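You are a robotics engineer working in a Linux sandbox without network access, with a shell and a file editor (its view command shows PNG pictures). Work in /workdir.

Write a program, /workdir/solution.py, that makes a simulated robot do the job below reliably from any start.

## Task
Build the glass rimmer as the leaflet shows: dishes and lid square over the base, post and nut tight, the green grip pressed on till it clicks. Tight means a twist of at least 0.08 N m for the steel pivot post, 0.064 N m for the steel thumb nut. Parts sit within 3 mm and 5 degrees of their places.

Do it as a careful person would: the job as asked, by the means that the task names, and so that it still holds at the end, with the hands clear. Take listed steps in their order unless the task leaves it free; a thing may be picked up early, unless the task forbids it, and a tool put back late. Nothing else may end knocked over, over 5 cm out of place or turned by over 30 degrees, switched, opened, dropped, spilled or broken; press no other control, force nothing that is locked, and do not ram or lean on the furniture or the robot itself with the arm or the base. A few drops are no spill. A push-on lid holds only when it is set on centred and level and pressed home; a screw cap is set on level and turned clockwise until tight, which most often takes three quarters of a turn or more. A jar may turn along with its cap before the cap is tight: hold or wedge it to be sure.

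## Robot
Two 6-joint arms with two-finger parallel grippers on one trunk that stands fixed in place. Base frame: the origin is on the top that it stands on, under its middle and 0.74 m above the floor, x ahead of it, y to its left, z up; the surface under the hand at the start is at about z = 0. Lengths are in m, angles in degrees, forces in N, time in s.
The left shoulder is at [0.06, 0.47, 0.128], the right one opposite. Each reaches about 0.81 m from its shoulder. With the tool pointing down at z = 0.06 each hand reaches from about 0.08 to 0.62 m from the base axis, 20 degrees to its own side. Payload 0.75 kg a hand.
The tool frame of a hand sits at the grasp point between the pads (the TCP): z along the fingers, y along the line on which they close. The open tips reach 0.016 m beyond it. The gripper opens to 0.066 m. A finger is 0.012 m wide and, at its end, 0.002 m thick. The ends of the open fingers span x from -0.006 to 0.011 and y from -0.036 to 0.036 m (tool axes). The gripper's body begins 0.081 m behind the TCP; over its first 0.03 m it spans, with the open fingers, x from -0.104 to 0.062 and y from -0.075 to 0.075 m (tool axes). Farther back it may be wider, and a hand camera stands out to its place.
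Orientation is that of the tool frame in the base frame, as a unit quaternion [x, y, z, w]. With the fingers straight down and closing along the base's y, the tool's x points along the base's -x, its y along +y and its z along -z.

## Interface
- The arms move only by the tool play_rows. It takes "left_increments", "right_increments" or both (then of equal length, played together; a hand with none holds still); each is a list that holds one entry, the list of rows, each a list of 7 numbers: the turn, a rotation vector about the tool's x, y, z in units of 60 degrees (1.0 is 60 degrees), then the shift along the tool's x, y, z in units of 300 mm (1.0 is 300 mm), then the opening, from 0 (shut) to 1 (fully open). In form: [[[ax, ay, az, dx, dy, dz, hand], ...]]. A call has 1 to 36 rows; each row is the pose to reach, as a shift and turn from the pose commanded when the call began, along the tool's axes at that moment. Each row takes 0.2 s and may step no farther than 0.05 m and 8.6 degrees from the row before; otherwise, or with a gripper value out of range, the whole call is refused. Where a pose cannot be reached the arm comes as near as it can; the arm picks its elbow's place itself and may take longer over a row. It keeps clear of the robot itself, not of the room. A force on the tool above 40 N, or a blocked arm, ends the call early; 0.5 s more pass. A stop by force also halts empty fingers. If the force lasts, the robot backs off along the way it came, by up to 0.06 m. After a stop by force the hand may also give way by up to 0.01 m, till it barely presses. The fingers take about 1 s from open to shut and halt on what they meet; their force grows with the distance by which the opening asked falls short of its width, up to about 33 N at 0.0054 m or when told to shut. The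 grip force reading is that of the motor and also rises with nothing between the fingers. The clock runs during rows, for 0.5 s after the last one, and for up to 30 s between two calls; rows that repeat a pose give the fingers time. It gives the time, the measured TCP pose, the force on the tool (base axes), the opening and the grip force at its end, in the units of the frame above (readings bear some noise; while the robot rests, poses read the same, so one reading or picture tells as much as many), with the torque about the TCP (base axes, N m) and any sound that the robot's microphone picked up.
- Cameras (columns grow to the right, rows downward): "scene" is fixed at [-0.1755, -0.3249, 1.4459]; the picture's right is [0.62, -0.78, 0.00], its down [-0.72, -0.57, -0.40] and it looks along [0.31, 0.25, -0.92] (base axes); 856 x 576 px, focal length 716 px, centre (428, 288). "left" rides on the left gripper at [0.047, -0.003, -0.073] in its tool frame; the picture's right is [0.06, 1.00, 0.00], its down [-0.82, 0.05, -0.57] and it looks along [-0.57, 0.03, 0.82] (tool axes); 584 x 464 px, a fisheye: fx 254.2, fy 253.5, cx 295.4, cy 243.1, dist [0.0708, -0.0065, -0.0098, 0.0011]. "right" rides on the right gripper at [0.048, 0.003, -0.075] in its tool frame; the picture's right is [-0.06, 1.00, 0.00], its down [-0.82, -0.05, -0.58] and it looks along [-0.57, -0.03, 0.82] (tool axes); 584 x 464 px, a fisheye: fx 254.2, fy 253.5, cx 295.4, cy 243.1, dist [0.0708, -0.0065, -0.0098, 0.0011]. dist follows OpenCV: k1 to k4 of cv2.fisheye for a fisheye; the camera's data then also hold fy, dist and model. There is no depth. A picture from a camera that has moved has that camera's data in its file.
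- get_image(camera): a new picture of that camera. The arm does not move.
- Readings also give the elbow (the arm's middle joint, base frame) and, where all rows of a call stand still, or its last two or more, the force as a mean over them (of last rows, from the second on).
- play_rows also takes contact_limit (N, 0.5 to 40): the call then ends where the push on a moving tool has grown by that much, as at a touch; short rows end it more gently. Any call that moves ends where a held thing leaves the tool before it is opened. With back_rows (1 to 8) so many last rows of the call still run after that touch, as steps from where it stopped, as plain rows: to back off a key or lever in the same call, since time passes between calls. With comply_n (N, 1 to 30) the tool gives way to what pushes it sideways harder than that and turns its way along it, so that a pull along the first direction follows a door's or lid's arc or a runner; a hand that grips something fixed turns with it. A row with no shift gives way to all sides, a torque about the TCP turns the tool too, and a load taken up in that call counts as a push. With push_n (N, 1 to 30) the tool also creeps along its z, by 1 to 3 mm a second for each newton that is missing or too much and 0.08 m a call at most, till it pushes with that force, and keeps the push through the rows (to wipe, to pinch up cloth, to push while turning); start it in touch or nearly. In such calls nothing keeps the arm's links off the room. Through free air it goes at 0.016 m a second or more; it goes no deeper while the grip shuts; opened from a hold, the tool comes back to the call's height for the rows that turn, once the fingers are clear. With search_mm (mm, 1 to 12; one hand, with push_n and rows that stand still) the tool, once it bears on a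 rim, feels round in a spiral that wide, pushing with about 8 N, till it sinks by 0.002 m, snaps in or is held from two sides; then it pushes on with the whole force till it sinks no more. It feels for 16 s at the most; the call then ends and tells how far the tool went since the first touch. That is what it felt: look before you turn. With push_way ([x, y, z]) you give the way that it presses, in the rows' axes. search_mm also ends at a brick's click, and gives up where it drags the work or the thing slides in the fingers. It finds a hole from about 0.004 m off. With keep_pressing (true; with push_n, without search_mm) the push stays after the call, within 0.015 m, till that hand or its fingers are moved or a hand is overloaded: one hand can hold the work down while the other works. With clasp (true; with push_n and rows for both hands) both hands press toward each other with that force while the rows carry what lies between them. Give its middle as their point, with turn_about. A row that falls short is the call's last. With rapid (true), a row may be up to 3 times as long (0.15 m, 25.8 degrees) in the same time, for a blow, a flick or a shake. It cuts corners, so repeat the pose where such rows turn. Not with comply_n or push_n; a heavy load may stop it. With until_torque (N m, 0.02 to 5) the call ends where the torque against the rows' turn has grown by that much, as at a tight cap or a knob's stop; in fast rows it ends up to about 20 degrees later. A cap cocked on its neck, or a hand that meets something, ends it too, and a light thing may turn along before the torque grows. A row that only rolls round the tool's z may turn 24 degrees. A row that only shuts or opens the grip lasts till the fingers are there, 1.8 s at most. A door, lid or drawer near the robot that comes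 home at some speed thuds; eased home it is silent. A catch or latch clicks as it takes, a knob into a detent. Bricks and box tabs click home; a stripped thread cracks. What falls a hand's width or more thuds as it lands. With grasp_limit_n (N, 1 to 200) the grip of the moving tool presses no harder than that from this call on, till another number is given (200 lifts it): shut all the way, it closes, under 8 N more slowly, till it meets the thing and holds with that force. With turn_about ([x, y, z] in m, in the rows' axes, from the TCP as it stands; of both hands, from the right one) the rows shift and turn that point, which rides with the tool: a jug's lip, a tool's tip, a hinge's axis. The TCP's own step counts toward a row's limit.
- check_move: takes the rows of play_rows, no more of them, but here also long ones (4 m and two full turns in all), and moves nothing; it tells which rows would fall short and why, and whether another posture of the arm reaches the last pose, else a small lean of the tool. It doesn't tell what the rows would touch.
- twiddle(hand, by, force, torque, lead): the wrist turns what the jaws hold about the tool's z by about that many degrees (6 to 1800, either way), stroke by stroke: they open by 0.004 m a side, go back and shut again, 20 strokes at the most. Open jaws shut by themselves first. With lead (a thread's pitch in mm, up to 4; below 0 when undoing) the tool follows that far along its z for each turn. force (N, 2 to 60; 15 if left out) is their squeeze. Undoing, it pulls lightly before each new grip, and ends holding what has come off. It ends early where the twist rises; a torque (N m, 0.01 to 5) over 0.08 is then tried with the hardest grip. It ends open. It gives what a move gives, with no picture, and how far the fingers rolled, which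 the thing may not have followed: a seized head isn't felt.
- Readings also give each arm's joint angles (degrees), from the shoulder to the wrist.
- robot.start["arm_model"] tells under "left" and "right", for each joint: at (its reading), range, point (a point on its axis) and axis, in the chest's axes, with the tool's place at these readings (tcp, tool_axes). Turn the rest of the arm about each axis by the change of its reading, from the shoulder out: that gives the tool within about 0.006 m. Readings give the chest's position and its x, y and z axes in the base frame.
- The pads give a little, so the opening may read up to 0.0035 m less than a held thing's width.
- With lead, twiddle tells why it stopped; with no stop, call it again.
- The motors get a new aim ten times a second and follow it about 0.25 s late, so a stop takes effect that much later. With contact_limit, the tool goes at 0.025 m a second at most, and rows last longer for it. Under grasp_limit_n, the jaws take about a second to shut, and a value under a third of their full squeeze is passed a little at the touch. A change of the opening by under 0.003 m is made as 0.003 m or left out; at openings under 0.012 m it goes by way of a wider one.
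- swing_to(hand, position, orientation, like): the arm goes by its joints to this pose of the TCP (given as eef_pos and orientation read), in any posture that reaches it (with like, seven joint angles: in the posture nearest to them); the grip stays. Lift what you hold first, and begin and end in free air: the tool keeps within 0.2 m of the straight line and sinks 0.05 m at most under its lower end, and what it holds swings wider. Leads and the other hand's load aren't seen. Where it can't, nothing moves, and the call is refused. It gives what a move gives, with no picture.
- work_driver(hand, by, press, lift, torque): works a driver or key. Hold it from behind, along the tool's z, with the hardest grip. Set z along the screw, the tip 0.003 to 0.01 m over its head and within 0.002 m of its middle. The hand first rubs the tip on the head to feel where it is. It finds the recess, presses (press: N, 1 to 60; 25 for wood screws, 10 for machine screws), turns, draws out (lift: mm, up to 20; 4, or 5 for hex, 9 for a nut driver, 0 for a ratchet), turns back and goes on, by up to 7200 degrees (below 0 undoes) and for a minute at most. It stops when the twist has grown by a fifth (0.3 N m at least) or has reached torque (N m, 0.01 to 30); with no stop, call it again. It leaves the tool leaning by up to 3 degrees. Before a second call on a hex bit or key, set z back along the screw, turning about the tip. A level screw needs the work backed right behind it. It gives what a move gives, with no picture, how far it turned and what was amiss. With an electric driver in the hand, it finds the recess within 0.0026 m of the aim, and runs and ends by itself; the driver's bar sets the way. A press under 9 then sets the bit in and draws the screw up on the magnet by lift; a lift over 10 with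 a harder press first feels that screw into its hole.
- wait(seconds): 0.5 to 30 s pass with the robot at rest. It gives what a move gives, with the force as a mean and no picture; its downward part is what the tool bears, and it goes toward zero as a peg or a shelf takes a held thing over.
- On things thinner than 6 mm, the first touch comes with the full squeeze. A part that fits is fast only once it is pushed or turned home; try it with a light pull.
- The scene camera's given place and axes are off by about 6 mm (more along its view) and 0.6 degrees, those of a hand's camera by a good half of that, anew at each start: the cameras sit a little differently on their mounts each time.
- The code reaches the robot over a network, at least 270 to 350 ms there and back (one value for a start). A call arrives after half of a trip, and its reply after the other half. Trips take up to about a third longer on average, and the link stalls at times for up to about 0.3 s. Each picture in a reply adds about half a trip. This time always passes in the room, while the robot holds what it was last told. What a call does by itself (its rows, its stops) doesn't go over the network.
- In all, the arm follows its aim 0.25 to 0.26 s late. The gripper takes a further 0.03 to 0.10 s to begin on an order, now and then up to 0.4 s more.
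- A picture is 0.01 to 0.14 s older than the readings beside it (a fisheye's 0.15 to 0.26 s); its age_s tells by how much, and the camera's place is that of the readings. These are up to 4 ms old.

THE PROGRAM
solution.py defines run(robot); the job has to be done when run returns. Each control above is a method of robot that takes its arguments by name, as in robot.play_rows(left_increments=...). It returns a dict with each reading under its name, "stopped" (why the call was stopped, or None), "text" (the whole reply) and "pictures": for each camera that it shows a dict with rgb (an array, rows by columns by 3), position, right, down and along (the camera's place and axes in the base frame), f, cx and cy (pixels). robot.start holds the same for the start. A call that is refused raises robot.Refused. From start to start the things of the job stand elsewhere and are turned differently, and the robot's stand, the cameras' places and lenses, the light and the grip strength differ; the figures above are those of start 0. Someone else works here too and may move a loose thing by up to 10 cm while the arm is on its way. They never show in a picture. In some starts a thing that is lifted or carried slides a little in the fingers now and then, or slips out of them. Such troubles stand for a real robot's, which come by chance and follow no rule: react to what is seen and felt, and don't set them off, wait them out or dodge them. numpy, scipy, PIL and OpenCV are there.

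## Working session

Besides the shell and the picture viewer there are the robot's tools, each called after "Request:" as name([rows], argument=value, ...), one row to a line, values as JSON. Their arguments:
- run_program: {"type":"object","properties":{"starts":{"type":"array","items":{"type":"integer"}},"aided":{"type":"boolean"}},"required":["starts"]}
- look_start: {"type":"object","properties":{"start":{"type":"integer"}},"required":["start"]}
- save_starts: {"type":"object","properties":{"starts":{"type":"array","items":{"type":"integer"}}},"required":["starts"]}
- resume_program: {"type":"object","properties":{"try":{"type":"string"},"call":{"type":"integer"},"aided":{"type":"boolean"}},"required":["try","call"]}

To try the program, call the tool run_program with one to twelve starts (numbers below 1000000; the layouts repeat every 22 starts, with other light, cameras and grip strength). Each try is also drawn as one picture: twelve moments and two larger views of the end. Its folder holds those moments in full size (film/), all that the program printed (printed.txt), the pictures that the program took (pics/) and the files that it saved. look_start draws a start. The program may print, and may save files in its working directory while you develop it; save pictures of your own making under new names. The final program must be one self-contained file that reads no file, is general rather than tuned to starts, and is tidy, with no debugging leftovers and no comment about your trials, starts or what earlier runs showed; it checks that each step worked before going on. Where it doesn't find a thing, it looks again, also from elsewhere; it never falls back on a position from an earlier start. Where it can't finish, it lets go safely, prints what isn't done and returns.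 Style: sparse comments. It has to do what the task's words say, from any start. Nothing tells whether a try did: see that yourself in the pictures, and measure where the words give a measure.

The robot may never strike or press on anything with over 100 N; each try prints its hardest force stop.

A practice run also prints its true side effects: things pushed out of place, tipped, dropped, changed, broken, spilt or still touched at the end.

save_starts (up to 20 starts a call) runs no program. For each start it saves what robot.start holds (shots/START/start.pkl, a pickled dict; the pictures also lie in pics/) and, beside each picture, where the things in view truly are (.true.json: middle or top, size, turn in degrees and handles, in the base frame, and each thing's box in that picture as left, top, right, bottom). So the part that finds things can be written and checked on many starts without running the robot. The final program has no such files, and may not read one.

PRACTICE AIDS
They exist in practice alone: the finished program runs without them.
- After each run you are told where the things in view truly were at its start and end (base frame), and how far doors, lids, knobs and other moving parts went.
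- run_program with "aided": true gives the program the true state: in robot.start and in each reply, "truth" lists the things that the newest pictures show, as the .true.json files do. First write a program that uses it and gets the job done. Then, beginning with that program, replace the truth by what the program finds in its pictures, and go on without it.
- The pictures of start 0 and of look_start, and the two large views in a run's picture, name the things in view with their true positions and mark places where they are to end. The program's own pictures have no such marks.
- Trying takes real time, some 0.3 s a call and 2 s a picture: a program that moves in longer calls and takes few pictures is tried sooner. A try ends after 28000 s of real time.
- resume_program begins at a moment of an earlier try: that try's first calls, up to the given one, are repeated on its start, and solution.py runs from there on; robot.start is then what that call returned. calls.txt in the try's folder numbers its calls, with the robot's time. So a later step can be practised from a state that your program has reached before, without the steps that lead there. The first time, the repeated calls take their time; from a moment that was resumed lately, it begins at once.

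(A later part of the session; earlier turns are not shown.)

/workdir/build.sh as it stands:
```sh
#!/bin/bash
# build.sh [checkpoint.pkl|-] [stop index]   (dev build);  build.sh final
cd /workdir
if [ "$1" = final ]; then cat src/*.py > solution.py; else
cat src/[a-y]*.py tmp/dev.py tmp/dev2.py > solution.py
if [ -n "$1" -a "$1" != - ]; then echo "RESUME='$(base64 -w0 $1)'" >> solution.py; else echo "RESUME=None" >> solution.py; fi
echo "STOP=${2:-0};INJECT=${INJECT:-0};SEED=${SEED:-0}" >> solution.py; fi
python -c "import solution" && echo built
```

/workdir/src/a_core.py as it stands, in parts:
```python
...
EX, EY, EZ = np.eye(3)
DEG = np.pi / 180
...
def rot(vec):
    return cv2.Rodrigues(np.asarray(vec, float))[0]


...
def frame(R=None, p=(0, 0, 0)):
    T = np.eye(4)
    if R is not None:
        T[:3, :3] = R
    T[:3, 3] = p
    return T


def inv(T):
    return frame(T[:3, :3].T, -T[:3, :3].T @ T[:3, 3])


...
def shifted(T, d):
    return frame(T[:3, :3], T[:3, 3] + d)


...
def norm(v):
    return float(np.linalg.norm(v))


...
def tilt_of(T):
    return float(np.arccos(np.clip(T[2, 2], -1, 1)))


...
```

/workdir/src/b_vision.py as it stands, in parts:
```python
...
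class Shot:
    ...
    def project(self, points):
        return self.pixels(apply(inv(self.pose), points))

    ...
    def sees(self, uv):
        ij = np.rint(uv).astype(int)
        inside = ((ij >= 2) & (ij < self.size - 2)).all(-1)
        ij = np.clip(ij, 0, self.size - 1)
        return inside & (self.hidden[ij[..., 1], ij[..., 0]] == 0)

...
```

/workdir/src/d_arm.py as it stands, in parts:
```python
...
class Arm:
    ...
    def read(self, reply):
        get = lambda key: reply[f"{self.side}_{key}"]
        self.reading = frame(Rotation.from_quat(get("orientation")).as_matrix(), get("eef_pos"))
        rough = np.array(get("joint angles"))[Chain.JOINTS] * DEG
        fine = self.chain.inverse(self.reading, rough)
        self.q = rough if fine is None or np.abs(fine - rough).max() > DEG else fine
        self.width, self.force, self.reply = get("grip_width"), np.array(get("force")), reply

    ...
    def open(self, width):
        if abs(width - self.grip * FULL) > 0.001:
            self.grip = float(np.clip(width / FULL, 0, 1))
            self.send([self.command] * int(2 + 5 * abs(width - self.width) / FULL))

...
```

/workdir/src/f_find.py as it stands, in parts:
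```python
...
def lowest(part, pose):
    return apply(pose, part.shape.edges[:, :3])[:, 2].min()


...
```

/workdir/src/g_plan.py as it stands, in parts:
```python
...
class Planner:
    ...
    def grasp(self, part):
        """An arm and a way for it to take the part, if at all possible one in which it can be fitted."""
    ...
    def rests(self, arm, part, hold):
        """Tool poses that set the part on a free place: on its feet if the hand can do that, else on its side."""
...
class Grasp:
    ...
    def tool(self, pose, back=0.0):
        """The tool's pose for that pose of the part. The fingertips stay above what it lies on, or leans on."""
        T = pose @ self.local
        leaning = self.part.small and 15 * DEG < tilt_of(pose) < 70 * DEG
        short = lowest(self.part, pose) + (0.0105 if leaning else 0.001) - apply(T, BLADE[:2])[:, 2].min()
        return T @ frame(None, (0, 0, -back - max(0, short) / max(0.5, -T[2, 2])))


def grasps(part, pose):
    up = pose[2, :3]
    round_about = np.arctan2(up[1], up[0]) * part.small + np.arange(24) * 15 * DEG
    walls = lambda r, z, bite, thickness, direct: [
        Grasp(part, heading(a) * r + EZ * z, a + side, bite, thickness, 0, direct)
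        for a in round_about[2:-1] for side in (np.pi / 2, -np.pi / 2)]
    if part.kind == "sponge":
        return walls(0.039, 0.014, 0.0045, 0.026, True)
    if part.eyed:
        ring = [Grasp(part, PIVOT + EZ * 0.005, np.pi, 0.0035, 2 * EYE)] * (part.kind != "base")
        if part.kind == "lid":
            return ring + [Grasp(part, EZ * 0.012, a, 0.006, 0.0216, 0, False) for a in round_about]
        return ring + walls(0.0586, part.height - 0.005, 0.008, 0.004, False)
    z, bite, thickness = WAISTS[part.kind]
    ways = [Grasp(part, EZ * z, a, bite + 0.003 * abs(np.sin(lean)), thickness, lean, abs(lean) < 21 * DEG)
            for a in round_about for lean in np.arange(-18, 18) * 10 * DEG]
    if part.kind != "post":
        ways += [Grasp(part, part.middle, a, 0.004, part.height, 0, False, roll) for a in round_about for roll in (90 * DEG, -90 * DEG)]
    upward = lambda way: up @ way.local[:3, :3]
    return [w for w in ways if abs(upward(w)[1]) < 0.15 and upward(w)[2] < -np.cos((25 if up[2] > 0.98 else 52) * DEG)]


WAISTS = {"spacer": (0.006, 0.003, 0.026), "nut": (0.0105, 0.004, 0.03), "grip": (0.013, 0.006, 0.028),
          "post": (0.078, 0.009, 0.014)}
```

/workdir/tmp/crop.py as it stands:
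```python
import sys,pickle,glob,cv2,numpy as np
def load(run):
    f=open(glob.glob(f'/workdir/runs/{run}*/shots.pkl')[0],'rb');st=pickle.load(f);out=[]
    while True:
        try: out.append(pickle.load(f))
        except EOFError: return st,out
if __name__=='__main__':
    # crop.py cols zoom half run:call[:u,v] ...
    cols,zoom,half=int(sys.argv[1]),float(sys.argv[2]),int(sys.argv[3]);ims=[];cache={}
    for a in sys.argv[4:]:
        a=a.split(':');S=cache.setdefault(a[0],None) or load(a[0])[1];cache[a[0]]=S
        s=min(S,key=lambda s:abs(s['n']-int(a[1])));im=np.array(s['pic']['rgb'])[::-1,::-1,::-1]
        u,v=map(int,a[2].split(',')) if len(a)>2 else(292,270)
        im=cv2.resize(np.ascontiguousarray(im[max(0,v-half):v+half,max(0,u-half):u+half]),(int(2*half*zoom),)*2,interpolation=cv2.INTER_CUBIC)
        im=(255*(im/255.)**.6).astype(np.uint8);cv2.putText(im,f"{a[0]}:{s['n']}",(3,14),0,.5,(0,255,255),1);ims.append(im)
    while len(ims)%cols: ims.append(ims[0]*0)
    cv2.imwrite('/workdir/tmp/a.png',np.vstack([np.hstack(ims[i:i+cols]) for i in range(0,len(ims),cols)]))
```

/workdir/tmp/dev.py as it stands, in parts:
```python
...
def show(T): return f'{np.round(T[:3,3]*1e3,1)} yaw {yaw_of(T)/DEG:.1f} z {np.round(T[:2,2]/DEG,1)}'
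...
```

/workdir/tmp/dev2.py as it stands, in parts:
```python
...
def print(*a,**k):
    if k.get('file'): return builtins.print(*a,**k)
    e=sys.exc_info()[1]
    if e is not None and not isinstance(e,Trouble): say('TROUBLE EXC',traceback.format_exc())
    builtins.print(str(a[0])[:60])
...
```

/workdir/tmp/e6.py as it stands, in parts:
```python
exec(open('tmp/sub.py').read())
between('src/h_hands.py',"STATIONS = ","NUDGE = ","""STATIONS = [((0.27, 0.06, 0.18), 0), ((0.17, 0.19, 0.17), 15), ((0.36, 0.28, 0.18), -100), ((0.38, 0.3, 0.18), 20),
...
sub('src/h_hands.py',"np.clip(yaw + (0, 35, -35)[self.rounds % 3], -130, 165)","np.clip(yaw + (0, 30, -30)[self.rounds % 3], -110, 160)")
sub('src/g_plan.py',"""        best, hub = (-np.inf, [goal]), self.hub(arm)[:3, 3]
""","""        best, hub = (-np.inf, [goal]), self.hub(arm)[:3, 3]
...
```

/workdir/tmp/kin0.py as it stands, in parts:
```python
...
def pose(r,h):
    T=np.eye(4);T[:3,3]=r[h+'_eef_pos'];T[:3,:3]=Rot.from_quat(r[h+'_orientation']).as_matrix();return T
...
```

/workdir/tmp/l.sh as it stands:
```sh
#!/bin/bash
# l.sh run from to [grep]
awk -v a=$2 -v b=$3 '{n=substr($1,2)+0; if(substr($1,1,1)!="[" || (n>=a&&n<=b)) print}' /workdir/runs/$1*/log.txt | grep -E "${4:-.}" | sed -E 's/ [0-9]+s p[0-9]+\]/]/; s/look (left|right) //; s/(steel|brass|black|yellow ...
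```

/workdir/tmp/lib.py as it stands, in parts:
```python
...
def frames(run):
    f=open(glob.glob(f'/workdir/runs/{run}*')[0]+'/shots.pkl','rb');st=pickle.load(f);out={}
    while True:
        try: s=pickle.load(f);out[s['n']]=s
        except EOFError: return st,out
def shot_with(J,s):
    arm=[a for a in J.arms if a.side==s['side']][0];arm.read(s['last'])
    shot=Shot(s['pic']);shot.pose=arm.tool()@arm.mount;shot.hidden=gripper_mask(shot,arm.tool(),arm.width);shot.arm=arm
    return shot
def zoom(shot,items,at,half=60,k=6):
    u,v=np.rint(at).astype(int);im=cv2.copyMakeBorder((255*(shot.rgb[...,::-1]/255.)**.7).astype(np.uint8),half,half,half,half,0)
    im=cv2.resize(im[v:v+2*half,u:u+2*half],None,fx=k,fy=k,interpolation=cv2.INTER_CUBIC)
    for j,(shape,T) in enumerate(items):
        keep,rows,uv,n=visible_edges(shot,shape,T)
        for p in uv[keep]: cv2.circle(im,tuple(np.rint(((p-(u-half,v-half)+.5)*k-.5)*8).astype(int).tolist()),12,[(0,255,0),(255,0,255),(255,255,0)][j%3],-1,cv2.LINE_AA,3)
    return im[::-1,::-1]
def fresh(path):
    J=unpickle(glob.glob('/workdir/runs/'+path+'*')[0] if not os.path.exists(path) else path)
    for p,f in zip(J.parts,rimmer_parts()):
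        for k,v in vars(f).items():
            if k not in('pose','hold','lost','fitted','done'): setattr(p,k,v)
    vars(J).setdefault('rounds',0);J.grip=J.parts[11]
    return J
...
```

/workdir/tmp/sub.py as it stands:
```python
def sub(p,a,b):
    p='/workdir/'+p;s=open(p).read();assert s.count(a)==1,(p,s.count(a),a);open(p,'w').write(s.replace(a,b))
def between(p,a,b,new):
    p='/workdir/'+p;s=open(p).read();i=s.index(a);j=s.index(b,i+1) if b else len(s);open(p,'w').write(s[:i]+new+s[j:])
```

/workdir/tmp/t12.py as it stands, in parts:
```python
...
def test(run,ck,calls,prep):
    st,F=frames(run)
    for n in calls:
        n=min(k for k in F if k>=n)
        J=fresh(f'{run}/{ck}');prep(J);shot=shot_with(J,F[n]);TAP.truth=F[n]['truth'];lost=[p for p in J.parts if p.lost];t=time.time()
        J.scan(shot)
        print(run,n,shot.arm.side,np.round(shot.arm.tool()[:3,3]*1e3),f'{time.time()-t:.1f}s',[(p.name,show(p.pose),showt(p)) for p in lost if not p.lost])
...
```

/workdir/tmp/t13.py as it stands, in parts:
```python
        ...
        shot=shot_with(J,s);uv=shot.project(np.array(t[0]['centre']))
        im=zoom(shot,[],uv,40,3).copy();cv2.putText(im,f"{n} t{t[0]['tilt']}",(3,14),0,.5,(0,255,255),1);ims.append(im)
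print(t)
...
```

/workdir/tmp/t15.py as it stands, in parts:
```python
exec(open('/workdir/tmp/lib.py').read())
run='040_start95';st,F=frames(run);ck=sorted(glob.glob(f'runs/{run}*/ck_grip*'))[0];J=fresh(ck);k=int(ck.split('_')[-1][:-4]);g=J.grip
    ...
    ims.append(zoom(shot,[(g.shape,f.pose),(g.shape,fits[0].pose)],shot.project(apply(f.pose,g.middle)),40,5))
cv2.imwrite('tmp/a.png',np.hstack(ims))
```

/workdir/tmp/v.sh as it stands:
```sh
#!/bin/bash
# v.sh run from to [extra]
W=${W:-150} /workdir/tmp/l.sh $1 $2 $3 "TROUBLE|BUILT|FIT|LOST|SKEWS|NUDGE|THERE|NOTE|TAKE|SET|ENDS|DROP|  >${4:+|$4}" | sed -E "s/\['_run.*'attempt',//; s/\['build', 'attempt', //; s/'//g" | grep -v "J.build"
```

```bash
cd /workdir && cat > tmp/e1.py <<'E'
exec(open('tmp/sub.py').read())
sub('src/g_plan.py','''    z, bite, thickness = WAISTS[part.kind]
''','''    z, bite, thickness = WAISTS[part.kind]
    if part.kind == "post" and up[2] < 0.7:
        z = POST_BALANCE
''')
sub('src/g_plan.py','''          "post": (0.078, 0.009, 0.014)}''','''          "post": (0.078, 0.009, 0.014)}
POST_BALANCE = 0.047''')
E
python tmp/e1.py; INJECT=4 ./build.sh - ; cat > tmp/t16.py <<'E'
exec(open('/workdir/tmp/lib.py').read())
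J=fresh('040_start94/ck_post_78');p=J.post
for at,yaw in [((.4,-.1),0),((.38,-.12),2),((.3,-.16),4),((.2,-.15),1)]:
    R=rot(EZ*yaw)@rot(EY*93*DEG);T=frame(R,(*at,0));p.pose=shifted(T,-EZ*lowest(p,T));p.lost=False;t=time.time()
    try:
        arm,way=J.plan.grasp(p);U=way.tool(p.pose);hold=inv(U)@p.pose
        c,V=min(J.plan.rests(arm,p,hold),key=lambda o:o[0])
        print(arm.side,way.direct,round(180-tilt_of(U)/DEG),'rest',round(c),show(V@hold),round(180-tilt_of(V)/DEG),round(time.time()-t))
    except Exception as e: print(repr(e))
E
python tmp/t16.py
```

```text
built
right False 13 rest 77 [400.  -70.   12.4] yaw -150.0 z [-49.6 -28.6] 10 6
right False 33 rest 78 [440.  -70.   12.4] yaw -180.0 z [-57.3  -0. ] 30 7
right False 13 rest 77 [400.  -70.   12.4] yaw -150.0 z [-49.6 -28.6] 10 6
right False 23 rest 10 [400.  -40.    0.5] yaw 120.0 z [0. 0.] 70 2
```

Request:
run_program(starts=[116,120,122,123,129,130,110,114,119,126,117,125], aided=true)

```text
start 116: the program ran to its end; ended at 3134 s after 1174 calls; force stops 0; side effects: rim nut on the floor; picture: runs/047_start116/film.png
truly, at the start (base frame, m): black rimmer base middle [0.208, -0.01, 0.013], turned -30.0 degrees; yellow sponge ring middle [0.458, -0.414, 0.018], turned 88.0 degrees; white salt dish middle [0.209, -0.275, 0.02], turned 94.0 degrees; brass spacer middle [0.212, 0.243, 0.015], turned 97.0 degrees; pink sugar dish middle [0.413, 0.383, 0.02], turned -90.0 degrees; brass spacer middle [0.282, 0.277, 0.015], turned 161.0 degrees; red spice dish middle [0.251, 0.471, 0.02], turned 85.0 degrees; brass spacer middle [0.378, 0.183, 0.015], turned -53.0 degrees; black rimmer lid middle [0.457, -0.25, 0.022], turned 79.0 degrees; steel pivot post middle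 [0.301, -0.47, 0.062], turned 176.0 degrees; steel thumb nut middle [0.405, 0.26, 0.018], turned -15.0 degrees; green lid grip middle [0.37, -0.446, 0.019], turned -98.0 degrees; left rimmer board middle [0.335, 0.326, 0.005], turned -90.0 degrees; right rimmer board middle [0.347, -0.378, 0.011], turned -94.0 degrees; rimmer leaflet middle [0.612, 0.385, 0.133], turned -87.0 degrees
truly, at the end (base frame, m): black rimmer base middle [0.247, 0.002, 0.013], turned -175.0 degrees; white salt dish middle [0.248, 0.002, 0.037], turned -175.0 degrees; pink sugar dish middle [0.247, 0.006, 0.059], turned -172.0 degrees; red spice dish middle [0.248, 0.003, 0.081], turned -175.0 degrees; brass spacer middle [0.185, -0.003, 0.042], turned 112.0 degrees; black rimmer lid middle [0.248, 0.002, 0.105], turned -176.0 degrees; steel pivot post middle [0.184, -0.003, 0.061], turned -176.0 degrees; steel thumb nut middle [-0.43, 0.414, -0.725], turned 79.0 degrees; green lid grip middle [0.369, -0.446, 0.019], turned -98.0 degrees; left rimmer board middle [0.335, 0.326, 0.005], turned -90.0 degrees; right rimmer board middle [0.347, -0.378, 0.011], turned -94.0 degrees; rimmer leaflet middle [0.612, 0.385, 0.133], turned -87.0 degrees
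Trouble: dropped.
Trouble: dropped.
Trouble: dropped.
Trouble: dropped.
Trouble: the fingers missed the steel nut.
Trouble: the steel nut is nowhere to be seen.
Trouble: the steel nut is nowhere to be seen.
Trouble: the steel nut is nowhere to be seen.
Trouble: the steel nut is nowhere to be seen.
Trouble: the steel nut is nowhere to be seen.
Trouble: the steel nut is nowhere to be seen.
EXC

start 120: the program ran to its end; ended at 2813 s after 1046 calls; force stops 0; side effects: none; picture: runs/047_start120/film.png
truly, at the start (base frame, m): black rimmer base middle [0.285, -0.008, 0.013], turned -63.0 degrees; yellow sponge ring middle [0.508, -0.421, 0.018], turned 109.0 degrees; white salt dish middle [0.105, -0.265, 0.011], turned 94.0 degrees; brass spacer middle [0.291, 0.186, 0.015], turned 142.0 degrees; pink sugar dish middle [0.418, 0.382, 0.02], turned 81.0 degrees; brass spacer middle [0.297, 0.264, 0.015], turned -119.0 degrees; red spice dish middle [0.27, 0.385, 0.02], turned -90.0 degrees; brass spacer middle [0.238, 0.233, 0.015], turned 180.0 degrees; black rimmer lid middle [0.469, -0.224, 0.022], turned 112.0 degrees; steel pivot post middle [0.323, -0.422, 0.062], turned -179.0 degrees; steel thumb nut middle [0.383, 0.221, 0.018], turned 108.0 degrees; green lid grip middle [0.185, -0.453, 0.014], turned -89.0 degrees; left rimmer board middle [0.348, 0.328, 0.005], turned -90.0 degrees; right rimmer board middle [0.361, -0.327, 0.011], turned -89.0 degrees; rimmer leaflet middle [0.616, 0.383, 0.133], turned -90.0 degrees
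truly, at the end (base frame, m): black rimmer base middle [0.264, 0.006, 0.013], turned 176.0 degrees; white salt dish middle [0.266, 0.005, 0.037], turned 175.0 degrees; brass spacer middle [0.202, 0.01, 0.086], turned 68.0 degrees; pink sugar dish middle [0.265, 0.005, 0.059], turned 175.0 degrees; brass spacer middle [0.202, 0.011, 0.042], turned 150.0 degrees; red spice dish middle [0.265, 0.006, 0.081], turned 176.0 degrees; brass spacer middle [0.202, 0.011, 0.064], turned -20.0 degrees; black rimmer lid middle [0.266, 0.005, 0.105], turned 175.0 degrees; steel pivot post middle [0.202, 0.01, 0.061], turned -70.0 degrees; steel thumb nut middle [-0.006, 0.058, 0.015], turned 25.0 degrees; green lid grip middle [0.185, -0.453, 0.014], turned -89.0 degrees; right rimmer board middle [0.364, -0.322, 0.011], turned -90.0 degrees; left rimmer board middle [0.348, 0.328, 0.005], turned -90.0 degrees; rimmer leaflet middle [0.616, 0.383, 0.133], turned -90.0 degrees; red t-shirt middle [0.429, -0.732, 0.042], its own corners (two of the hem, then the upper outer ends) [[0.306, -0.734, 0.004], [0.444, -0.712, 0.001], [0.337, -0.858, 0.002], [0.355, -0.67, 0.001]], the middle of its top edge [0.558, -0.762, 0.004], 13% lying open
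Trouble: dropped.
Trouble: dropped.
Trouble: dropped.
Trouble: the steel nut is nowhere to be seen.
Trouble: the steel nut is nowhere to be seen.
Trouble: the steel nut is nowhere to be seen.
Trouble: the steel nut is nowhere to be seen.
Trouble: the steel nut is nowhere to be seen.
Trouble: the steel nut is nowhere to be seen.
Trouble: the steel nut is nowhere to be seen.
EXC

start 122: the program ran to its end; ended at 2389 s after 1192 calls; force stops 0; side effects: none; picture: runs/047_start122/film.png
truly, at the start (base frame, m): black rimmer base middle [0.247, 0.029, 0.013], turned 126.0 degrees; yellow sponge ring middle [0.448, -0.456, 0.018], turned 44.0 degrees; white salt dish middle [0.202, -0.287, 0.021], turned -45.0 degrees; brass spacer middle [0.395, 0.262, 0.015], turned -159.0 degrees; pink sugar dish middle [0.426, 0.385, 0.02], turned -90.0 degrees; brass spacer middle [0.485, 0.243, 0.015], turned 159.0 degrees; red spice dish middle [0.275, 0.357, 0.02], turned 101.0 degrees; brass spacer middle [0.33, 0.188, 0.015], turned 11.0 degrees; black rimmer lid middle [0.435, -0.225, 0.022], turned 165.0 degrees; steel pivot post middle [0.316, -0.447, 0.062], turned -178.0 degrees; steel thumb nut middle [0.397, 0.212, 0.018], turned 0.0 degrees; green lid grip middle [0.203, -0.444, 0.019], turned 152.0 degrees; left rimmer board middle [0.348, 0.328, 0.005], turned -90.0 degrees; right rimmer board middle [0.353, -0.351, 0.011], turned -88.0 degrees; rimmer leaflet middle [0.616, 0.383, 0.133], turned -90.0 degrees
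truly, at the end (base frame, m): black rimmer base middle [0.234, 0.013, 0.013], turned 149.0 degrees; white salt dish middle [0.236, 0.012, 0.037], turned 149.0 degrees; brass spacer middle [0.18, 0.046, 0.086], turned -137.0 degrees; pink sugar dish middle [0.236, 0.013, 0.059], turned 149.0 degrees; brass spacer middle [0.181, 0.045, 0.042], turned -73.0 degrees; red spice dish middle [0.235, 0.013, 0.081], turned 149.0 degrees; brass spacer middle [0.181, 0.046, 0.064], turned 161.0 degrees; black rimmer lid middle [0.235, 0.013, 0.105], turned 149.0 degrees; steel pivot post middle [0.181, 0.045, 0.061], turned 91.0 degrees; steel thumb nut middle [0.181, 0.045, 0.109], turned -170.0 degrees; green lid grip middle [0.251, 0.003, 0.118], turned 104.0 degrees; left rimmer board middle [0.348, 0.328, 0.005], turned -90.0 degrees; right rimmer board middle [0.353, -0.347, 0.011], turned -89.0 degrees; rimmer leaflet middle [0.616, 0.383, 0.133], turned -90.0 degrees
Trouble: dropped.
Trouble: the steel post doesn't sit in its place.
Trouble: dropped.
Trouble: dropped.
Trouble: dropped.
built

start 123: the program ran to its end; ended at 2367 s after 1149 calls; force stops 0; side effects: none; picture: runs/047_start123/film.png
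truly, at the start (base frame, m): black rimmer base middle [0.264, 0.031, 0.013], turned -106.0 degrees; yellow sponge ring middle [0.476, -0.45, 0.018], turned 32.0 degrees; white salt dish middle [0.132, -0.295, 0.016], turned -177.0 degrees; brass spacer middle [0.359, 0.19, 0.015], turned 30.0 degrees; pink sugar dish middle [0.426, 0.385, 0.02], turned -90.0 degrees; brass spacer middle [0.331, 0.26, 0.015], turned 28.0 degrees; red spice dish middle [0.263, 0.444, 0.02], turned 175.0 degrees; brass spacer middle [0.188, 0.189, 0.012], turned -144.0 degrees; black rimmer lid middle [0.397, -0.232, 0.022], turned -17.0 degrees; steel pivot post middle [0.307, -0.433, 0.062], turned -177.0 degrees; steel thumb nut middle [0.27, 0.185, 0.018], turned 17.0 degrees; green lid grip middle [0.359, -0.455, 0.019], turned -8.0 degrees; left rimmer board middle [0.348, 0.328, 0.005], turned -90.0 degrees; right rimmer board middle [0.341, -0.336, 0.011], turned -87.0 degrees; rimmer leaflet middle [0.616, 0.383, 0.133], turned -90.0 degrees
truly, at the end (base frame, m): black rimmer base middle [0.237, 0.006, 0.013], turned 167.0 degrees; white salt dish middle [0.239, 0.006, 0.037], turned 168.0 degrees; brass spacer middle [0.176, 0.019, 0.064], turned -173.0 degrees; pink sugar dish middle [0.239, 0.006, 0.059], turned 168.0 degrees; brass spacer middle [0.177, 0.02, 0.086], turned -179.0 degrees; red spice dish middle [0.239, 0.006, 0.081], turned 168.0 degrees; brass spacer middle [0.177, 0.02, 0.042], turned -161.0 degrees; black rimmer lid middle [0.238, 0.005, 0.105], turned 167.0 degrees; steel pivot post middle [0.176, 0.02, 0.061], turned 70.0 degrees; steel thumb nut middle [0.176, 0.02, 0.109], turned -178.0 degrees; green lid grip middle [0.256, 0.001, 0.118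], turned -146.0 degrees; left rimmer board middle [0.348, 0.328, 0.005], turned -90.0 degrees; right rimmer board middle [0.341, -0.336, 0.011], turned -87.0 degrees; rimmer leaflet middle [0.616, 0.383, 0.133], turned -90.0 degrees
Trouble: dropped.
Trouble: dropped.
Trouble: the pink dish isn't where it was.
Trouble: dropped.
Trouble: dropped.
Trouble: the red dish can't be made out.
Trouble: the red dish can't be made out.
built

start 129: the program ran to its end; ended at 2093 s after 1093 calls; force stops 2, the hardest at 40 N; side effects: none; picture: runs/047_start129/film.png
truly, at the start (base frame, m): black rimmer base middle [0.232, 0.031, 0.013], turned 161.0 degrees; yellow sponge ring middle [0.513, -0.465, 0.018], turned -77.0 degrees; white salt dish middle [0.226, -0.347, 0.02], turned -88.0 degrees; brass spacer middle [0.309, 0.2, 0.015], turned -148.0 degrees; pink sugar dish middle [0.427, 0.383, 0.02], turned -90.0 degrees; brass spacer middle [0.278, 0.258, 0.015], turned 92.0 degrees; red spice dish middle [0.271, 0.384, 0.02], turned -90.0 degrees; brass spacer middle [0.187, 0.214, 0.012], turned 163.0 degrees; black rimmer lid middle [0.449, -0.265, 0.022], turned 161.0 degrees; steel pivot post middle [0.318, -0.463, 0.062], turned -174.0 degrees; steel thumb nut middle [0.464, 0.268, 0.018], turned 149.0 degrees; green lid grip middle [0.382, -0.472, 0.019], turned -177.0 degrees; left rimmer board middle [0.348, 0.327, 0.005], turned -90.0 degrees; right rimmer board middle [0.348, -0.364, 0.011], turned -84.0 degrees; rimmer leaflet middle [0.62, 0.38, 0.133], turned -89.0 degrees
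truly, at the end (base frame, m): black rimmer base middle [0.242, 0.006, 0.013], turned 172.0 degrees; white salt dish middle [0.244, 0.005, 0.037], turned 172.0 degrees; brass spacer middle [0.181, 0.015, 0.086], turned 21.0 degrees; pink sugar dish middle [0.244, 0.006, 0.059], turned 172.0 degrees; red spice dish middle [0.243, 0.006, 0.081], turned 172.0 degrees; brass spacer middle [0.18, 0.015, 0.042], turned 174.0 degrees; black rimmer lid middle [0.244, 0.005, 0.105], turned 172.0 degrees; steel pivot post middle [0.18, 0.015, 0.061], turned 179.0 degrees; steel thumb nut middle [0.18, 0.015, 0.109], turned -69.0 degrees; green lid grip middle [0.262, 0.003, 0.118], turned 153.0 degrees; left rimmer board middle [0.349, 0.327, 0.005], turned -90.0 degrees; right rimmer board middle [0.348, -0.364, 0.011], turned -84.0 degrees; rimmer leaflet middle [0.62, 0.38, 0.133], turned -89.0 degrees
Trouble: the black base isn't where it was.
Trouble: dropped.
Trouble: the right arm stopped: stopped in row 19 (right han
Trouble: the right arm stopped: stopped in row 21 (right han
Trouble: the steel post is no longer in the fingers.
Trouble: dropped.
Trouble: dropped.
Trouble: dropped.
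built

start 130: the program ran to its end; ended at 3280 s after 1433 calls; force stops 0; side effects: none; picture: runs/047_start130/film.png
truly, at the start (base frame, m): black rimmer base middle [0.246, -0.039, 0.013], turned -40.0 degrees; yellow sponge ring middle [0.462, -0.461, 0.018], turned -163.0 degrees; white salt dish middle [0.222, -0.266, 0.02], turned 1.0 degrees; brass spacer middle [0.396, 0.277, 0.015], turned -115.0 degrees; pink sugar dish middle [0.426, 0.385, 0.02], turned -90.0 degrees; brass spacer middle [0.257, 0.191, 0.015], turned -171.0 degrees; red spice dish middle [0.234, 0.423, 0.02], turned -111.0 degrees; brass spacer middle [0.184, 0.24, 0.011], turned 57.0 degrees; black rimmer lid middle [0.502, -0.236, 0.022], turned -49.0 degrees; steel pivot post middle [0.315, -0.45, 0.062], turned -179.0 degrees; steel thumb nut middle [0.466, 0.22, 0.018], turned 154.0 degrees; green lid grip middle [0.35, -0.337, 0.019], turned 36.0 degrees; left rimmer board middle [0.348, 0.328, 0.005], turned -90.0 degrees; right rimmer board middle [0.353, -0.354, 0.011], turned -89.0 degrees; rimmer leaflet middle [0.616, 0.383, 0.133], turned -90.0 degrees
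truly, at the end (base frame, m): black rimmer base middle [0.238, -0.001, 0.013], turned 175.0 degrees; white salt dish middle [0.24, 0.0, 0.037], turned 176.0 degrees; brass spacer middle [0.175, 0.005, 0.042], turned 33.0 degrees; pink sugar dish middle [0.239, -0.001, 0.059], turned 175.0 degrees; brass spacer middle [0.175, 0.004, 0.086], turned 114.0 degrees; red spice dish middle [0.239, -0.001, 0.081], turned 175.0 degrees; brass spacer middle [0.176, 0.004, 0.064], turned 66.0 degrees; black rimmer lid middle [0.239, -0.001, 0.105], turned 174.0 degrees; steel pivot post middle [0.175, 0.005, 0.061], turned 142.0 degrees; steel thumb nut middle [0.175, 0.005, 0.109], turned -89.0 degrees; green lid grip middle [0.257, -0.003, 0.118], turned 41.0 degrees; left rimmer board middle [0.35, 0.328, 0.005], turned -90.0 degrees; right rimmer board middle [0.353, -0.354, 0.011], turned -89.0 degrees; rimmer leaflet middle [0.616, 0.383, 0.133], turned -90.0 degrees
Trouble: dropped.
Trouble: the steel post is no longer in the fingers.
Trouble: dropped.
Trouble: dropped.
Trouble: the steel nut is nowhere to be seen.
Trouble: the steel nut is nowhere to be seen.
Trouble: no way to take the steel nut.
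Trouble: no way to take the steel nut.
Trouble: dropped.
built

start 110: the program ran to its end; ended at 3173 s after 883 calls; force stops 0; side effects: none; picture: runs/047_start110/film.png
truly, at the start (base frame, m): black rimmer base middle [0.263, 0.028, 0.013], turned 144.0 degrees; yellow sponge ring middle [0.453, -0.416, 0.018], turned -59.0 degrees; white salt dish middle [0.182, -0.336, 0.019], turned 179.0 degrees; brass spacer middle [0.48, 0.288, 0.015], turned -90.0 degrees; pink sugar dish middle [0.411, 0.427, 0.02], turned -87.0 degrees; brass spacer middle [0.293, 0.231, 0.015], turned -86.0 degrees; red spice dish middle [0.256, 0.418, 0.02], turned -87.0 degrees; brass spacer middle [0.183, 0.227, 0.012], turned -14.0 degrees; black rimmer lid middle [0.378, -0.191, 0.022], turned 72.0 degrees; steel pivot post middle [0.319, -0.45, 0.062], turned -175.0 degrees; steel thumb nut middle [0.237, 0.216, 0.018], turned 139.0 degrees; green lid grip middle [0.339, -0.399, 0.019], turned -161.0 degrees; left rimmer board middle [0.337, 0.366, 0.005], turned -87.0 degrees; rimmer leaflet middle [0.616, 0.383, 0.133], turned -90.0 degrees; right rimmer board middle [0.351, -0.352, 0.011], turned -85.0 degrees
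truly, at the end (base frame, m): black rimmer base middle [0.267, -0.001, 0.013], turned -175.0 degrees; yellow sponge ring middle [0.452, -0.416, 0.018], turned -60.0 degrees; white salt dish middle [0.177, -0.338, 0.019], turned 178.0 degrees; brass spacer middle [0.48, 0.288, 0.015], turned -90.0 degrees; pink sugar dish middle [0.411, 0.427, 0.02], turned -87.0 degrees; brass spacer middle [0.293, 0.231, 0.015], turned -86.0 degrees; red spice dish middle [0.256, 0.418, 0.02], turned -87.0 degrees; brass spacer middle [0.183, 0.227, 0.012], turned -14.0 degrees; black rimmer lid middle [0.377, -0.191, 0.022], turned 72.0 degrees; steel pivot post middle [0.427, -0.055, 0.01], turned -154.0 degrees; steel thumb nut middle [0.237, 0.216, 0.018], turned 139.0 degrees; green lid grip middle [0.337, -0.398, 0.019], turned -161.0 degrees; left rimmer board middle [0.337, 0.366, 0.005], turned -87.0 degrees; rimmer leaflet middle [0.616, 0.383, 0.133], turned -90.0 degrees; right rimmer board middle [0.349, -0.352, 0.011], turned -85.0 degrees
Trouble: the black base isn't where it was.
Trouble: dropped.
Trouble: the steel post is nowhere to be seen.
Trouble: the steel post is nowhere to be seen.
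Trouble: the steel post is nowhere to be seen.
Trouble: the steel post is nowhere to be seen.
Trouble: the steel post is nowhere to be seen.
Trouble: the steel post won't lie so that it can be taken.
EXC

start 114: the program ran to its end; ended at 2247 s after 1173 calls; force stops 1, the hardest at 40 N; side effects: none; picture: runs/047_start114/film.png
truly, at the start (base frame, m): black rimmer base middle [0.227, 0.005, 0.013], turned -7.0 degrees; yellow sponge ring middle [0.404, -0.458, 0.018], turned -2.0 degrees; white salt dish middle [0.231, -0.275, 0.02], turned 148.0 degrees; brass spacer middle [0.287, 0.313, 0.015], turned 121.0 degrees; pink sugar dish middle [0.408, 0.387, 0.02], turned -86.0 degrees; brass spacer middle [0.288, 0.204, 0.015], turned -43.0 degrees; red spice dish middle [0.227, 0.444, 0.02], turned -136.0 degrees; brass spacer middle [0.182, 0.196, 0.013], turned 59.0 degrees; black rimmer lid middle [0.457, -0.272, 0.022], turned -29.0 degrees; steel pivot post middle [0.293, -0.448, 0.062], turned -178.0 degrees; steel thumb nut middle [0.401, 0.227, 0.018], turned -41.0 degrees; green lid grip middle [0.518, -0.441, 0.01], turned 141.0 degrees; left rimmer board middle [0.334, 0.325, 0.005], turned -86.0 degrees; rimmer leaflet middle [0.616, 0.383, 0.133], turned -90.0 degrees; right rimmer board middle [0.33, -0.352, 0.011], turned -88.0 degrees
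truly, at the end (base frame, m): black rimmer base middle [0.253, -0.01, 0.013], turned 170.0 degrees; white salt dish middle [0.255, -0.009, 0.037], turned 170.0 degrees; brass spacer middle [0.192, 0.001, 0.064], turned 156.0 degrees; pink sugar dish middle [0.254, -0.01, 0.059], turned 170.0 degrees; brass spacer middle [0.191, 0.001, 0.086], turned 37.0 degrees; red spice dish middle [0.254, -0.01, 0.081], turned 170.0 degrees; brass spacer middle [0.192, 0.001, 0.042], turned 37.0 degrees; black rimmer lid middle [0.255, -0.01, 0.105], turned 169.0 degrees; steel pivot post middle [0.192, 0.001, 0.061], turned 169.0 degrees; steel thumb nut middle [0.192, 0.001, 0.109], turned -141.0 degrees; green lid grip middle [0.273, -0.014, 0.118], turned 98.0 degrees; right rimmer board middle [0.33, -0.352, 0.011], turned -88.0 degrees; left rimmer board middle [0.333, 0.325, 0.005], turned -86.0 degrees; rimmer leaflet middle [0.616, 0.383, 0.133], turned -90.0 degrees
Trouble: dropped.
Trouble: the right arm stopped: stopped in row 2 (right hand
Trouble: dropped.
Trouble: dropped.
Trouble: the left arm stopped: stopped in row 1 (left hand):
Trouble: dropped.
built

start 119: the program ran to its end; ended at 2013 s after 997 calls; force stops 0; side effects: none; picture: runs/047_start119/film.png
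truly, at the start (base frame, m): black rimmer base middle [0.315, 0.041, 0.013], turned -100.0 degrees; yellow sponge ring middle [0.472, -0.456, 0.018], turned 0.0 degrees; white salt dish middle [0.203, -0.315, 0.02], turned 102.0 degrees; brass spacer middle [0.318, 0.286, 0.015], turned 113.0 degrees; pink sugar dish middle [0.426, 0.403, 0.02], turned -90.0 degrees; brass spacer middle [0.314, 0.21, 0.015], turned -103.0 degrees; red spice dish middle [0.27, 0.404, 0.02], turned -90.0 degrees; brass spacer middle [0.189, 0.191, 0.011], turned 170.0 degrees; black rimmer lid middle [0.515, -0.26, 0.021], turned -127.0 degrees; steel pivot post middle [0.306, -0.442, 0.062], turned 179.0 degrees; steel thumb nut middle [0.403, 0.26, 0.018], turned -152.0 degrees; green lid grip middle [0.384, -0.449, 0.019], turned -89.0 degrees; left rimmer board middle [0.348, 0.347, 0.005], turned -90.0 degrees; rimmer leaflet middle [0.616, 0.383, 0.133], turned -90.0 degrees; right rimmer board middle [0.347, -0.348, 0.011], turned -91.0 degrees
truly, at the end (base frame, m): black rimmer base middle [0.244, -0.003, 0.013], turned 175.0 degrees; white salt dish middle [0.245, -0.003, 0.037], turned 176.0 degrees; brass spacer middle [0.182, 0.002, 0.042], turned -85.0 degrees; pink sugar dish middle [0.245, -0.002, 0.059], turned 176.0 degrees; brass spacer middle [0.182, 0.002, 0.064], turned 157.0 degrees; red spice dish middle [0.245, -0.002, 0.081], turned 176.0 degrees; brass spacer middle [0.182, 0.002, 0.086], turned -68.0 degrees; black rimmer lid middle [0.245, -0.003, 0.105], turned 176.0 degrees; steel pivot post middle [0.181, 0.002, 0.061], turned -72.0 degrees; steel thumb nut middle [0.181, 0.002, 0.109], turned -45.0 degrees; green lid grip middle [0.263,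 -0.004, 0.118], turned 143.0 degrees; left rimmer board middle [0.347, 0.347, 0.005], turned -90.0 degrees; right rimmer board middle [0.347, -0.348, 0.011], turned -91.0 degrees; rimmer leaflet middle [0.616, 0.383, 0.133], turned -90.0 degrees
Trouble: dropped.
Trouble: dropped.
Trouble: the brass spacer isn't where it was.
Trouble: dropped.
Trouble: dropped.
built

start 126: the program ran to its end; ended at 2181 s after 1072 calls; force stops 0; side effects: none; picture: runs/047_start126/film.png
truly, at the start (base frame, m): black rimmer base middle [0.212, -0.027, 0.013], turned -49.0 degrees; yellow sponge ring middle [0.487, -0.441, 0.018], turned 103.0 degrees; white salt dish middle [0.22, -0.286, 0.02], turned -159.0 degrees; brass spacer middle [0.319, 0.244, 0.015], turned -57.0 degrees; pink sugar dish middle [0.426, 0.385, 0.02], turned -90.0 degrees; brass spacer middle [0.327, 0.199, 0.015], turned 89.0 degrees; red spice dish middle [0.27, 0.385, 0.02], turned -90.0 degrees; brass spacer middle [0.253, 0.216, 0.015], turned -143.0 degrees; black rimmer lid middle [0.427, -0.279, 0.022], turned -86.0 degrees; steel pivot post middle [0.322, -0.45, 0.062], turned -176.0 degrees; steel thumb nut middle [0.185, 0.208, 0.013], turned -80.0 degrees; green lid grip middle [0.369, -0.468, 0.019], turned 97.0 degrees; left rimmer board middle [0.348, 0.328, 0.005], turned -90.0 degrees; right rimmer board middle [0.355, -0.352, 0.011], turned -86.0 degrees; rimmer leaflet middle [0.616, 0.383, 0.133], turned -90.0 degrees
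truly, at the end (base frame, m): black rimmer base middle [0.244, 0.005, 0.013], turned 171.0 degrees; white salt dish middle [0.246, 0.005, 0.037], turned 172.0 degrees; brass spacer middle [0.182, 0.015, 0.064], turned -146.0 degrees; pink sugar dish middle [0.246, 0.006, 0.059], turned 172.0 degrees; brass spacer middle [0.183, 0.015, 0.042], turned -5.0 degrees; red spice dish middle [0.245, 0.006, 0.081], turned 172.0 degrees; brass spacer middle [0.182, 0.014, 0.086], turned 132.0 degrees; black rimmer lid middle [0.245, 0.006, 0.105], turned 172.0 degrees; steel pivot post middle [0.182, 0.015, 0.061], turned 118.0 degrees; steel thumb nut middle [0.182, 0.015, 0.109], turned 18.0 degrees; green lid grip middle [0.264, 0.003, 0.118], turned -152.0 degrees; right rimmer board middle [0.353, -0.353, 0.011], turned -86.0 degrees; left rimmer board middle [0.349, 0.328, 0.005], turned -90.0 degrees; rimmer leaflet middle [0.616, 0.383, 0.133], turned -90.0 degrees
Trouble: dropped.
Trouble: dropped.
Trouble: dropped.
Trouble: dropped.
built

start 117: the program ran to its end; ended at 1850 s after 957 calls; force stops 0; side effects: none; picture: runs/047_start117/film.png
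truly, at the start (base frame, m): black rimmer base middle [0.281, 0.005, 0.013], turned 83.0 degrees; yellow sponge ring middle [0.509, -0.457, 0.018], turned -162.0 degrees; white salt dish middle [0.231, -0.269, 0.02], turned -93.0 degrees; brass spacer middle [0.189, 0.219, 0.015], turned 118.0 degrees; pink sugar dish middle [0.407, 0.414, 0.02], turned -91.0 degrees; brass spacer middle [0.291, 0.315, 0.015], turned 179.0 degrees; red spice dish middle [0.259, 0.47, 0.02], turned 75.0 degrees; brass spacer middle [0.37, 0.226, 0.015], turned -88.0 degrees; black rimmer lid middle [0.39, -0.249, 0.022], turned 95.0 degrees; steel pivot post middle [0.326, -0.444, 0.062], turned 176.0 degrees; steel thumb nut middle [0.451, 0.25, 0.018], turned 71.0 degrees; green lid grip middle [0.361, -0.406, 0.019], turned -179.0 degrees; right rimmer board middle [0.372, -0.352, 0.011], turned -94.0 degrees; left rimmer board middle [0.328, 0.36, 0.005], turned -91.0 degrees; rimmer leaflet middle [0.611, 0.37, 0.133], turned -89.0 degrees
truly, at the end (base frame, m): black rimmer base middle [0.251, 0.011, 0.013], turned 162.0 degrees; white salt dish middle [0.253, 0.01, 0.037], turned 163.0 degrees; brass spacer middle [0.191, 0.029, 0.086], turned 167.0 degrees; pink sugar dish middle [0.252, 0.01, 0.059], turned 163.0 degrees; brass spacer middle [0.191, 0.029, 0.064], turned 30.0 degrees; red spice dish middle [0.252, 0.01, 0.081], turned 162.0 degrees; brass spacer middle [0.192, 0.029, 0.042], turned 56.0 degrees; black rimmer lid middle [0.252, 0.01, 0.105], turned 162.0 degrees; steel pivot post middle [0.191, 0.03, 0.061], turned 21.0 degrees; steel thumb nut middle [0.191, 0.03, 0.109], turned -95.0 degrees; green lid grip middle [0.269, 0.004, 0.118], turned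 39.0 degrees; left rimmer board middle [0.328, 0.36, 0.005], turned -91.0 degrees; right rimmer board middle [0.372, -0.352, 0.011], turned -94.0 degrees; rimmer leaflet middle [0.611, 0.37, 0.133], turned -89.0 degrees
Trouble: dropped.
Trouble: dropped.
Trouble: dropped.
Trouble: dropped.
built

start 125: the program ran to its end; ended at 2973 s after 1335 calls; force stops 0; side effects: rim grip is still touched; picture: runs/047_start125/film.png
truly, at the start (base frame, m): black rimmer base middle [0.281, 0.081, 0.013], turned -162.0 degrees; yellow sponge ring middle [0.452, -0.396, 0.018], turned -160.0 degrees; white salt dish middle [0.172, -0.291, 0.019], turned -4.0 degrees; brass spacer middle [0.354, 0.242, 0.015], turned 121.0 degrees; pink sugar dish middle [0.404, 0.439, 0.02], turned -83.0 degrees; brass spacer middle [0.303, 0.247, 0.015], turned 125.0 degrees; red spice dish middle [0.244, 0.435, 0.02], turned 179.0 degrees; brass spacer middle [0.214, 0.216, 0.015], turned 97.0 degrees; black rimmer lid middle [0.343, -0.185, 0.022], turned 91.0 degrees; steel pivot post middle [0.315, -0.423, 0.062], turned -172.0 degrees; steel thumb nut middle [0.479, 0.319, 0.018], turned -125.0 degrees; green lid grip middle [0.208, -0.448, 0.019], turned 73.0 degrees; left rimmer board middle [0.333, 0.374, 0.005], turned -83.0 degrees; right rimmer board middle [0.342, -0.324, 0.011], turned -82.0 degrees; rimmer leaflet middle [0.616, 0.383, 0.133], turned -90.0 degrees
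truly, at the end (base frame, m): black rimmer base middle [0.259, -0.002, 0.013], turned -177.0 degrees; white salt dish middle [0.26, -0.003, 0.037], turned -178.0 degrees; brass spacer middle [0.196, -0.005, 0.086], turned -76.0 degrees; pink sugar dish middle [0.26, -0.003, 0.059], turned -178.0 degrees; brass spacer middle [0.196, -0.005, 0.064], turned -71.0 degrees; red spice dish middle [0.26, -0.002, 0.081], turned -177.0 degrees; brass spacer middle [0.197, -0.005, 0.042], turned 36.0 degrees; black rimmer lid middle [0.26, -0.002, 0.105], turned -178.0 degrees; steel pivot post middle [0.196, -0.005, 0.061], turned -53.0 degrees; steel thumb nut middle [0.196, -0.005, 0.109], turned 19.0 degrees; green lid grip middle [0.317, -0.3, 0.198], turned -146.0 degrees; right rimmer board middle [0.342, -0.324, 0.011], turned -82.0 degrees; left rimmer board middle [0.333, 0.374, 0.005], turned -83.0 degrees; rimmer leaflet middle [0.616, 0.383, 0.133], turned -90.0 degrees
Trouble: dropped.
Trouble: dropped.
Trouble: dropped.
Trouble: the pink dish is nowhere to be seen.
Trouble: the pink dish doesn't sit in its place.
Trouble: the pink dish is nowhere to be seen.
Trouble: the left arm stopped: stopped in row 1 (left hand):
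Trouble: the black base isn't where it was.
Trouble: dropped.
Trouble: no place to set the green grip down.
Trouble: no place to set the green grip down.
Trouble: no place to set the green grip down.
Trouble: no place to set the green grip down.
Trouble: no place to set the green grip down.
Trouble: no place to set the green grip down.
Trouble: no place to set the green grip down.
EXC
```

```bash
cd /workdir
tmp/v.sh 047_start110 0 900 'width|held' | grep -vE "NOTE (base|lid|sponge|.* dish|spacer|nut|grip)" | head -70
```

```text
[0] DROPS [(sponge, lift, 1), (green grip, travel, 0.68), (white dish, lift, 1), (steel post, travel, 0.34)]
[22] NOTE post 0.51 [326 -444 7.] err [7.2 6 -1 ]
[48] LOST [] [array([0.3, -0.5, -0.1, -2.9, 1.2, 0 ]), array([-0.2, -0.6, 0.5, 2 , -1.8, 4.6])]
[48] FIT base cpu 35
[50] TAKE left base STAGE yaw -171 lean 0 [61 25 94 3 60 -109.]
[62] width 0.0019 29.2
[69] FIT post cpu 39
[72] NOTE post 0.57 [324 -449 6.] err [5.1 0.7 -2.3]
[74] TAKE right post direct yaw -127 lean 0 [5 -11 129 -2 63 127.]
[86] width 0.0129 28.9
[87] held post 0.52/0.51 s0.77 d [0.1 -0.3 -0.1][0.2 0.2 -0 ]err [3.6 2.8 -0.4]
[89] held post 0.53/0.54 s0.80 d [1.3 0.4 -0 ][-0.4 1.1 0 ]err [3.4 2.5 -1 ]
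[94] TROUBLE the base isnt where it was  fit, fit_post, prop_base, look]
[100] held post 0.58/0.57 s0.80 d [-0 -0.3 0.2][0.2 -0 -0 ]err [3.9 1.9 0.5]
[100] SET DOWN post
[104] held post 0.59/0.59 s0.78 d [0.3 -0.4 0 ][0.3 -0.2 -0 ]err [1.9 4.1 1.9]
[110] FIT post cpu 46
[112] TAKE left base STAGE yaw -154 lean 0 [60 14 113 3 53 -94.]
[125] width 0.0027 29.1
[136] NOTE post 0.51 [404 -67 0.] err [3.6 3.5 0.8]
[139] TAKE right post direct yaw -80 lean 0 [50 38 60 -2 83 125.]
[154] width 0.0129 29.2
[155] held post 0.47/0.47 s0.77 d [0 -0.1 -0.6][0.1 0.2 0 ]err [2.5 3.8 2.3]
[157] held post 0.49/0.49 s0.77 d [-0 0 -0.2][-0 -0.1 -0 ]err [2 4 1.7] 1/2
[166] > play_rows {} heard: thud
[167] DROP post travel [315 -228 126.]
[167] TROUBLE dropped [fit_post, bring, travel, go, move, follow, _dropping]
[176] FIT post cpu 56
[215] TROUBLE the post is nowhere to be seen  fit, inspect, find]
[218] NOTE post 0.51 [129 -325 20.] err [-183.4 -71.8 -25.7] 106/78
[244] FIT post cpu 168
[274] NOTE post 0.53 [526 158 11.] err [239.1 480.4 -3.9] 73/78
[306] NOTE post 0.55 [527 159 11.] err [238.7 481.4 -4.5] 73/78
[358] TROUBLE the post is nowhere to be seen  fit, inspect, find]
[359] FIT post cpu 309
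[385] NOTE post 0.54 [305 -233 22.] err [5 1.9 -5 ] 86/78
[426] TROUBLE the post is nowhere to be seen  fit, inspect, find]
[427] FIT post cpu 380
[451] NOTE post 0.50 [314 -224 19.] err [3.1 27.8 3.6] 73/78
[458] NOTE post 0.55 [302 -235 16.] err [0 3.7 -2.7] 77/78
[461] TAKE right post STAGE yaw 46 lean 17 [43 -7 141 -1 30 -10.]
[472] width 0.0129 29.6
[473] held post 0.47/0.47 s0.70 d [0.7 -0.1 -0.3][-0 -0 0.]err [0.6 3.8 0.1] 78/78
[475] held post 0.50/0.50 s0.70 d [-0.1 0.1 -0.1][0 -0.2 -0.1]err [0.4 3.4 0.3] 77/78
[475] SET DOWN post
[479] held post 0.44/0.45 s0.71 d [-0.8 -0.1 0.8][-0 -0.4 -0 ]err [-1.6 6.9 2 ] 90/90
[502] NOTE post 0.49 [309 6 -6.] err [-176.5 50.3 -2 ] 75/94
[571] TROUBLE the post is nowhere to be seen fit, fit_post, pick, inspect, find]
[599] FIT post cpu 534
[636] NOTE post 0.52 [410 -72 43.] err [-25.1 24.8 13 ] 112/94
[662] NOTE post 0.55 [410 -71 48.] err [-25.4 24.6 15.6] 115/94
[709] TROUBLE the post is nowhere to be seen  fit, inspect, find]
[710] FIT post cpu 624
[720] NOTE post 0.52 [404 1 14.] err [-2.7 2.3 0.7] 94/94
[728] NOTE post 0.48 [406 5 15.] err [-1.3 5.8 1.3] 94/94
[731] TAKE right post STAGE yaw 121 lean 34 [38 48 62 34 71 -100.]
[745] width 0.0129 28.9
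[746] held post 0.49/0.49 s0.71 d [0.2 -0.5 0.1][0.1 0.2 0.6]err [-1.6 6.3 1.7] 94/94
[748] held post 0.39/0.41 s0.73 d [0 0 0.][0 -0 0.]err [-1.6 5.8 1.5] 93/94
[748] SET DOWN post
[752] held post 0.41/0.40 s0.72 d [0 0 0.][0 -0 0.]err [-1.6 6.2 2.9] 90/90
[762] NOTE post 0.45 [398 -3 12.] err [-1.3 6.3 -0.5] 92/94
[762] TAKE right post STAGE yaw 122 lean 32 [39 46 65 32 70 -101.]
[773] width 0.0133 29.8
[774] held post 0.47/0.48 s0.72 d [0.3 -0.1 -0 ][-0 0.1 0 ]err [-1.3 5.7 1 ] 94/94
[776] held post 0.39/0.40 s0.73 d [0 0 0.][-0 -0 0.]err [-0.9 5.6 1.6] 94/94
[776] SET DOWN post
[780] held post 0.42/0.43 s0.72 d [0 0 0.][-0 -0 0.]err [-1.6 5.9 2.5] 90/90
[797] NOTE post 0.53 [406 -1 14.] err [-3.1 2.5 0.3] 94/94
[803] NOTE post 0.47 [407 2 16.] err [-2.2 6.4 1.7] 95/94
```

```bash
cd /workdir && W=150 tmp/l.sh 047_start110 88 112 'see base|NOTE' ; cat > tmp/t17.py <<'E'
exec(open('/workdir/tmp/lib.py').read())
import sys
run,ck,name,lo,hi,step,half=sys.argv[1],sys.argv[2],sys.argv[3],*map(int,sys.argv[4:8])
st,F=frames(run);J=fresh(f'{run}/{ck}');ims=[]
for n in F:
    if lo<=n<=hi:
        s=F[n];t=[x for x in s['truth'] if name in x['name']]
        if not t: continue
        shot=shot_with(J,s);uv=shot.project(np.array(t[0]['centre']))
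        if not shot.sees(uv) or norm(t[0]['centre']-shot.pose[:3,3])>.36: continue
        im=cv2.resize(zoom(shot,[],uv,half,2),(200,200),interpolation=cv2.INTER_AREA);cv2.putText(im,f"{n} t{t[0]['tilt']}",(3,14),0,.5,(0,255,255),1);ims.append(im)
ims=ims[::step][:21]
while len(ims)%7: ims.append(ims[0]*0)
cv2.imwrite('tmp/a.png',np.vstack([np.hstack(ims[i:i+7]) for i in range(0,len(ims),7)]))
E
python tmp/t17.py 047_start110 ck_post_176 post 176 730 3 110
```

```text
[99] NOTE base 0.53 [274 95 -0.] err [4.9 1.1 -0 ] yaw -0.1
[112] NOTE base 0.58 [272 97 0.] err [3.3 3.7 0 ] yaw 0.4
```

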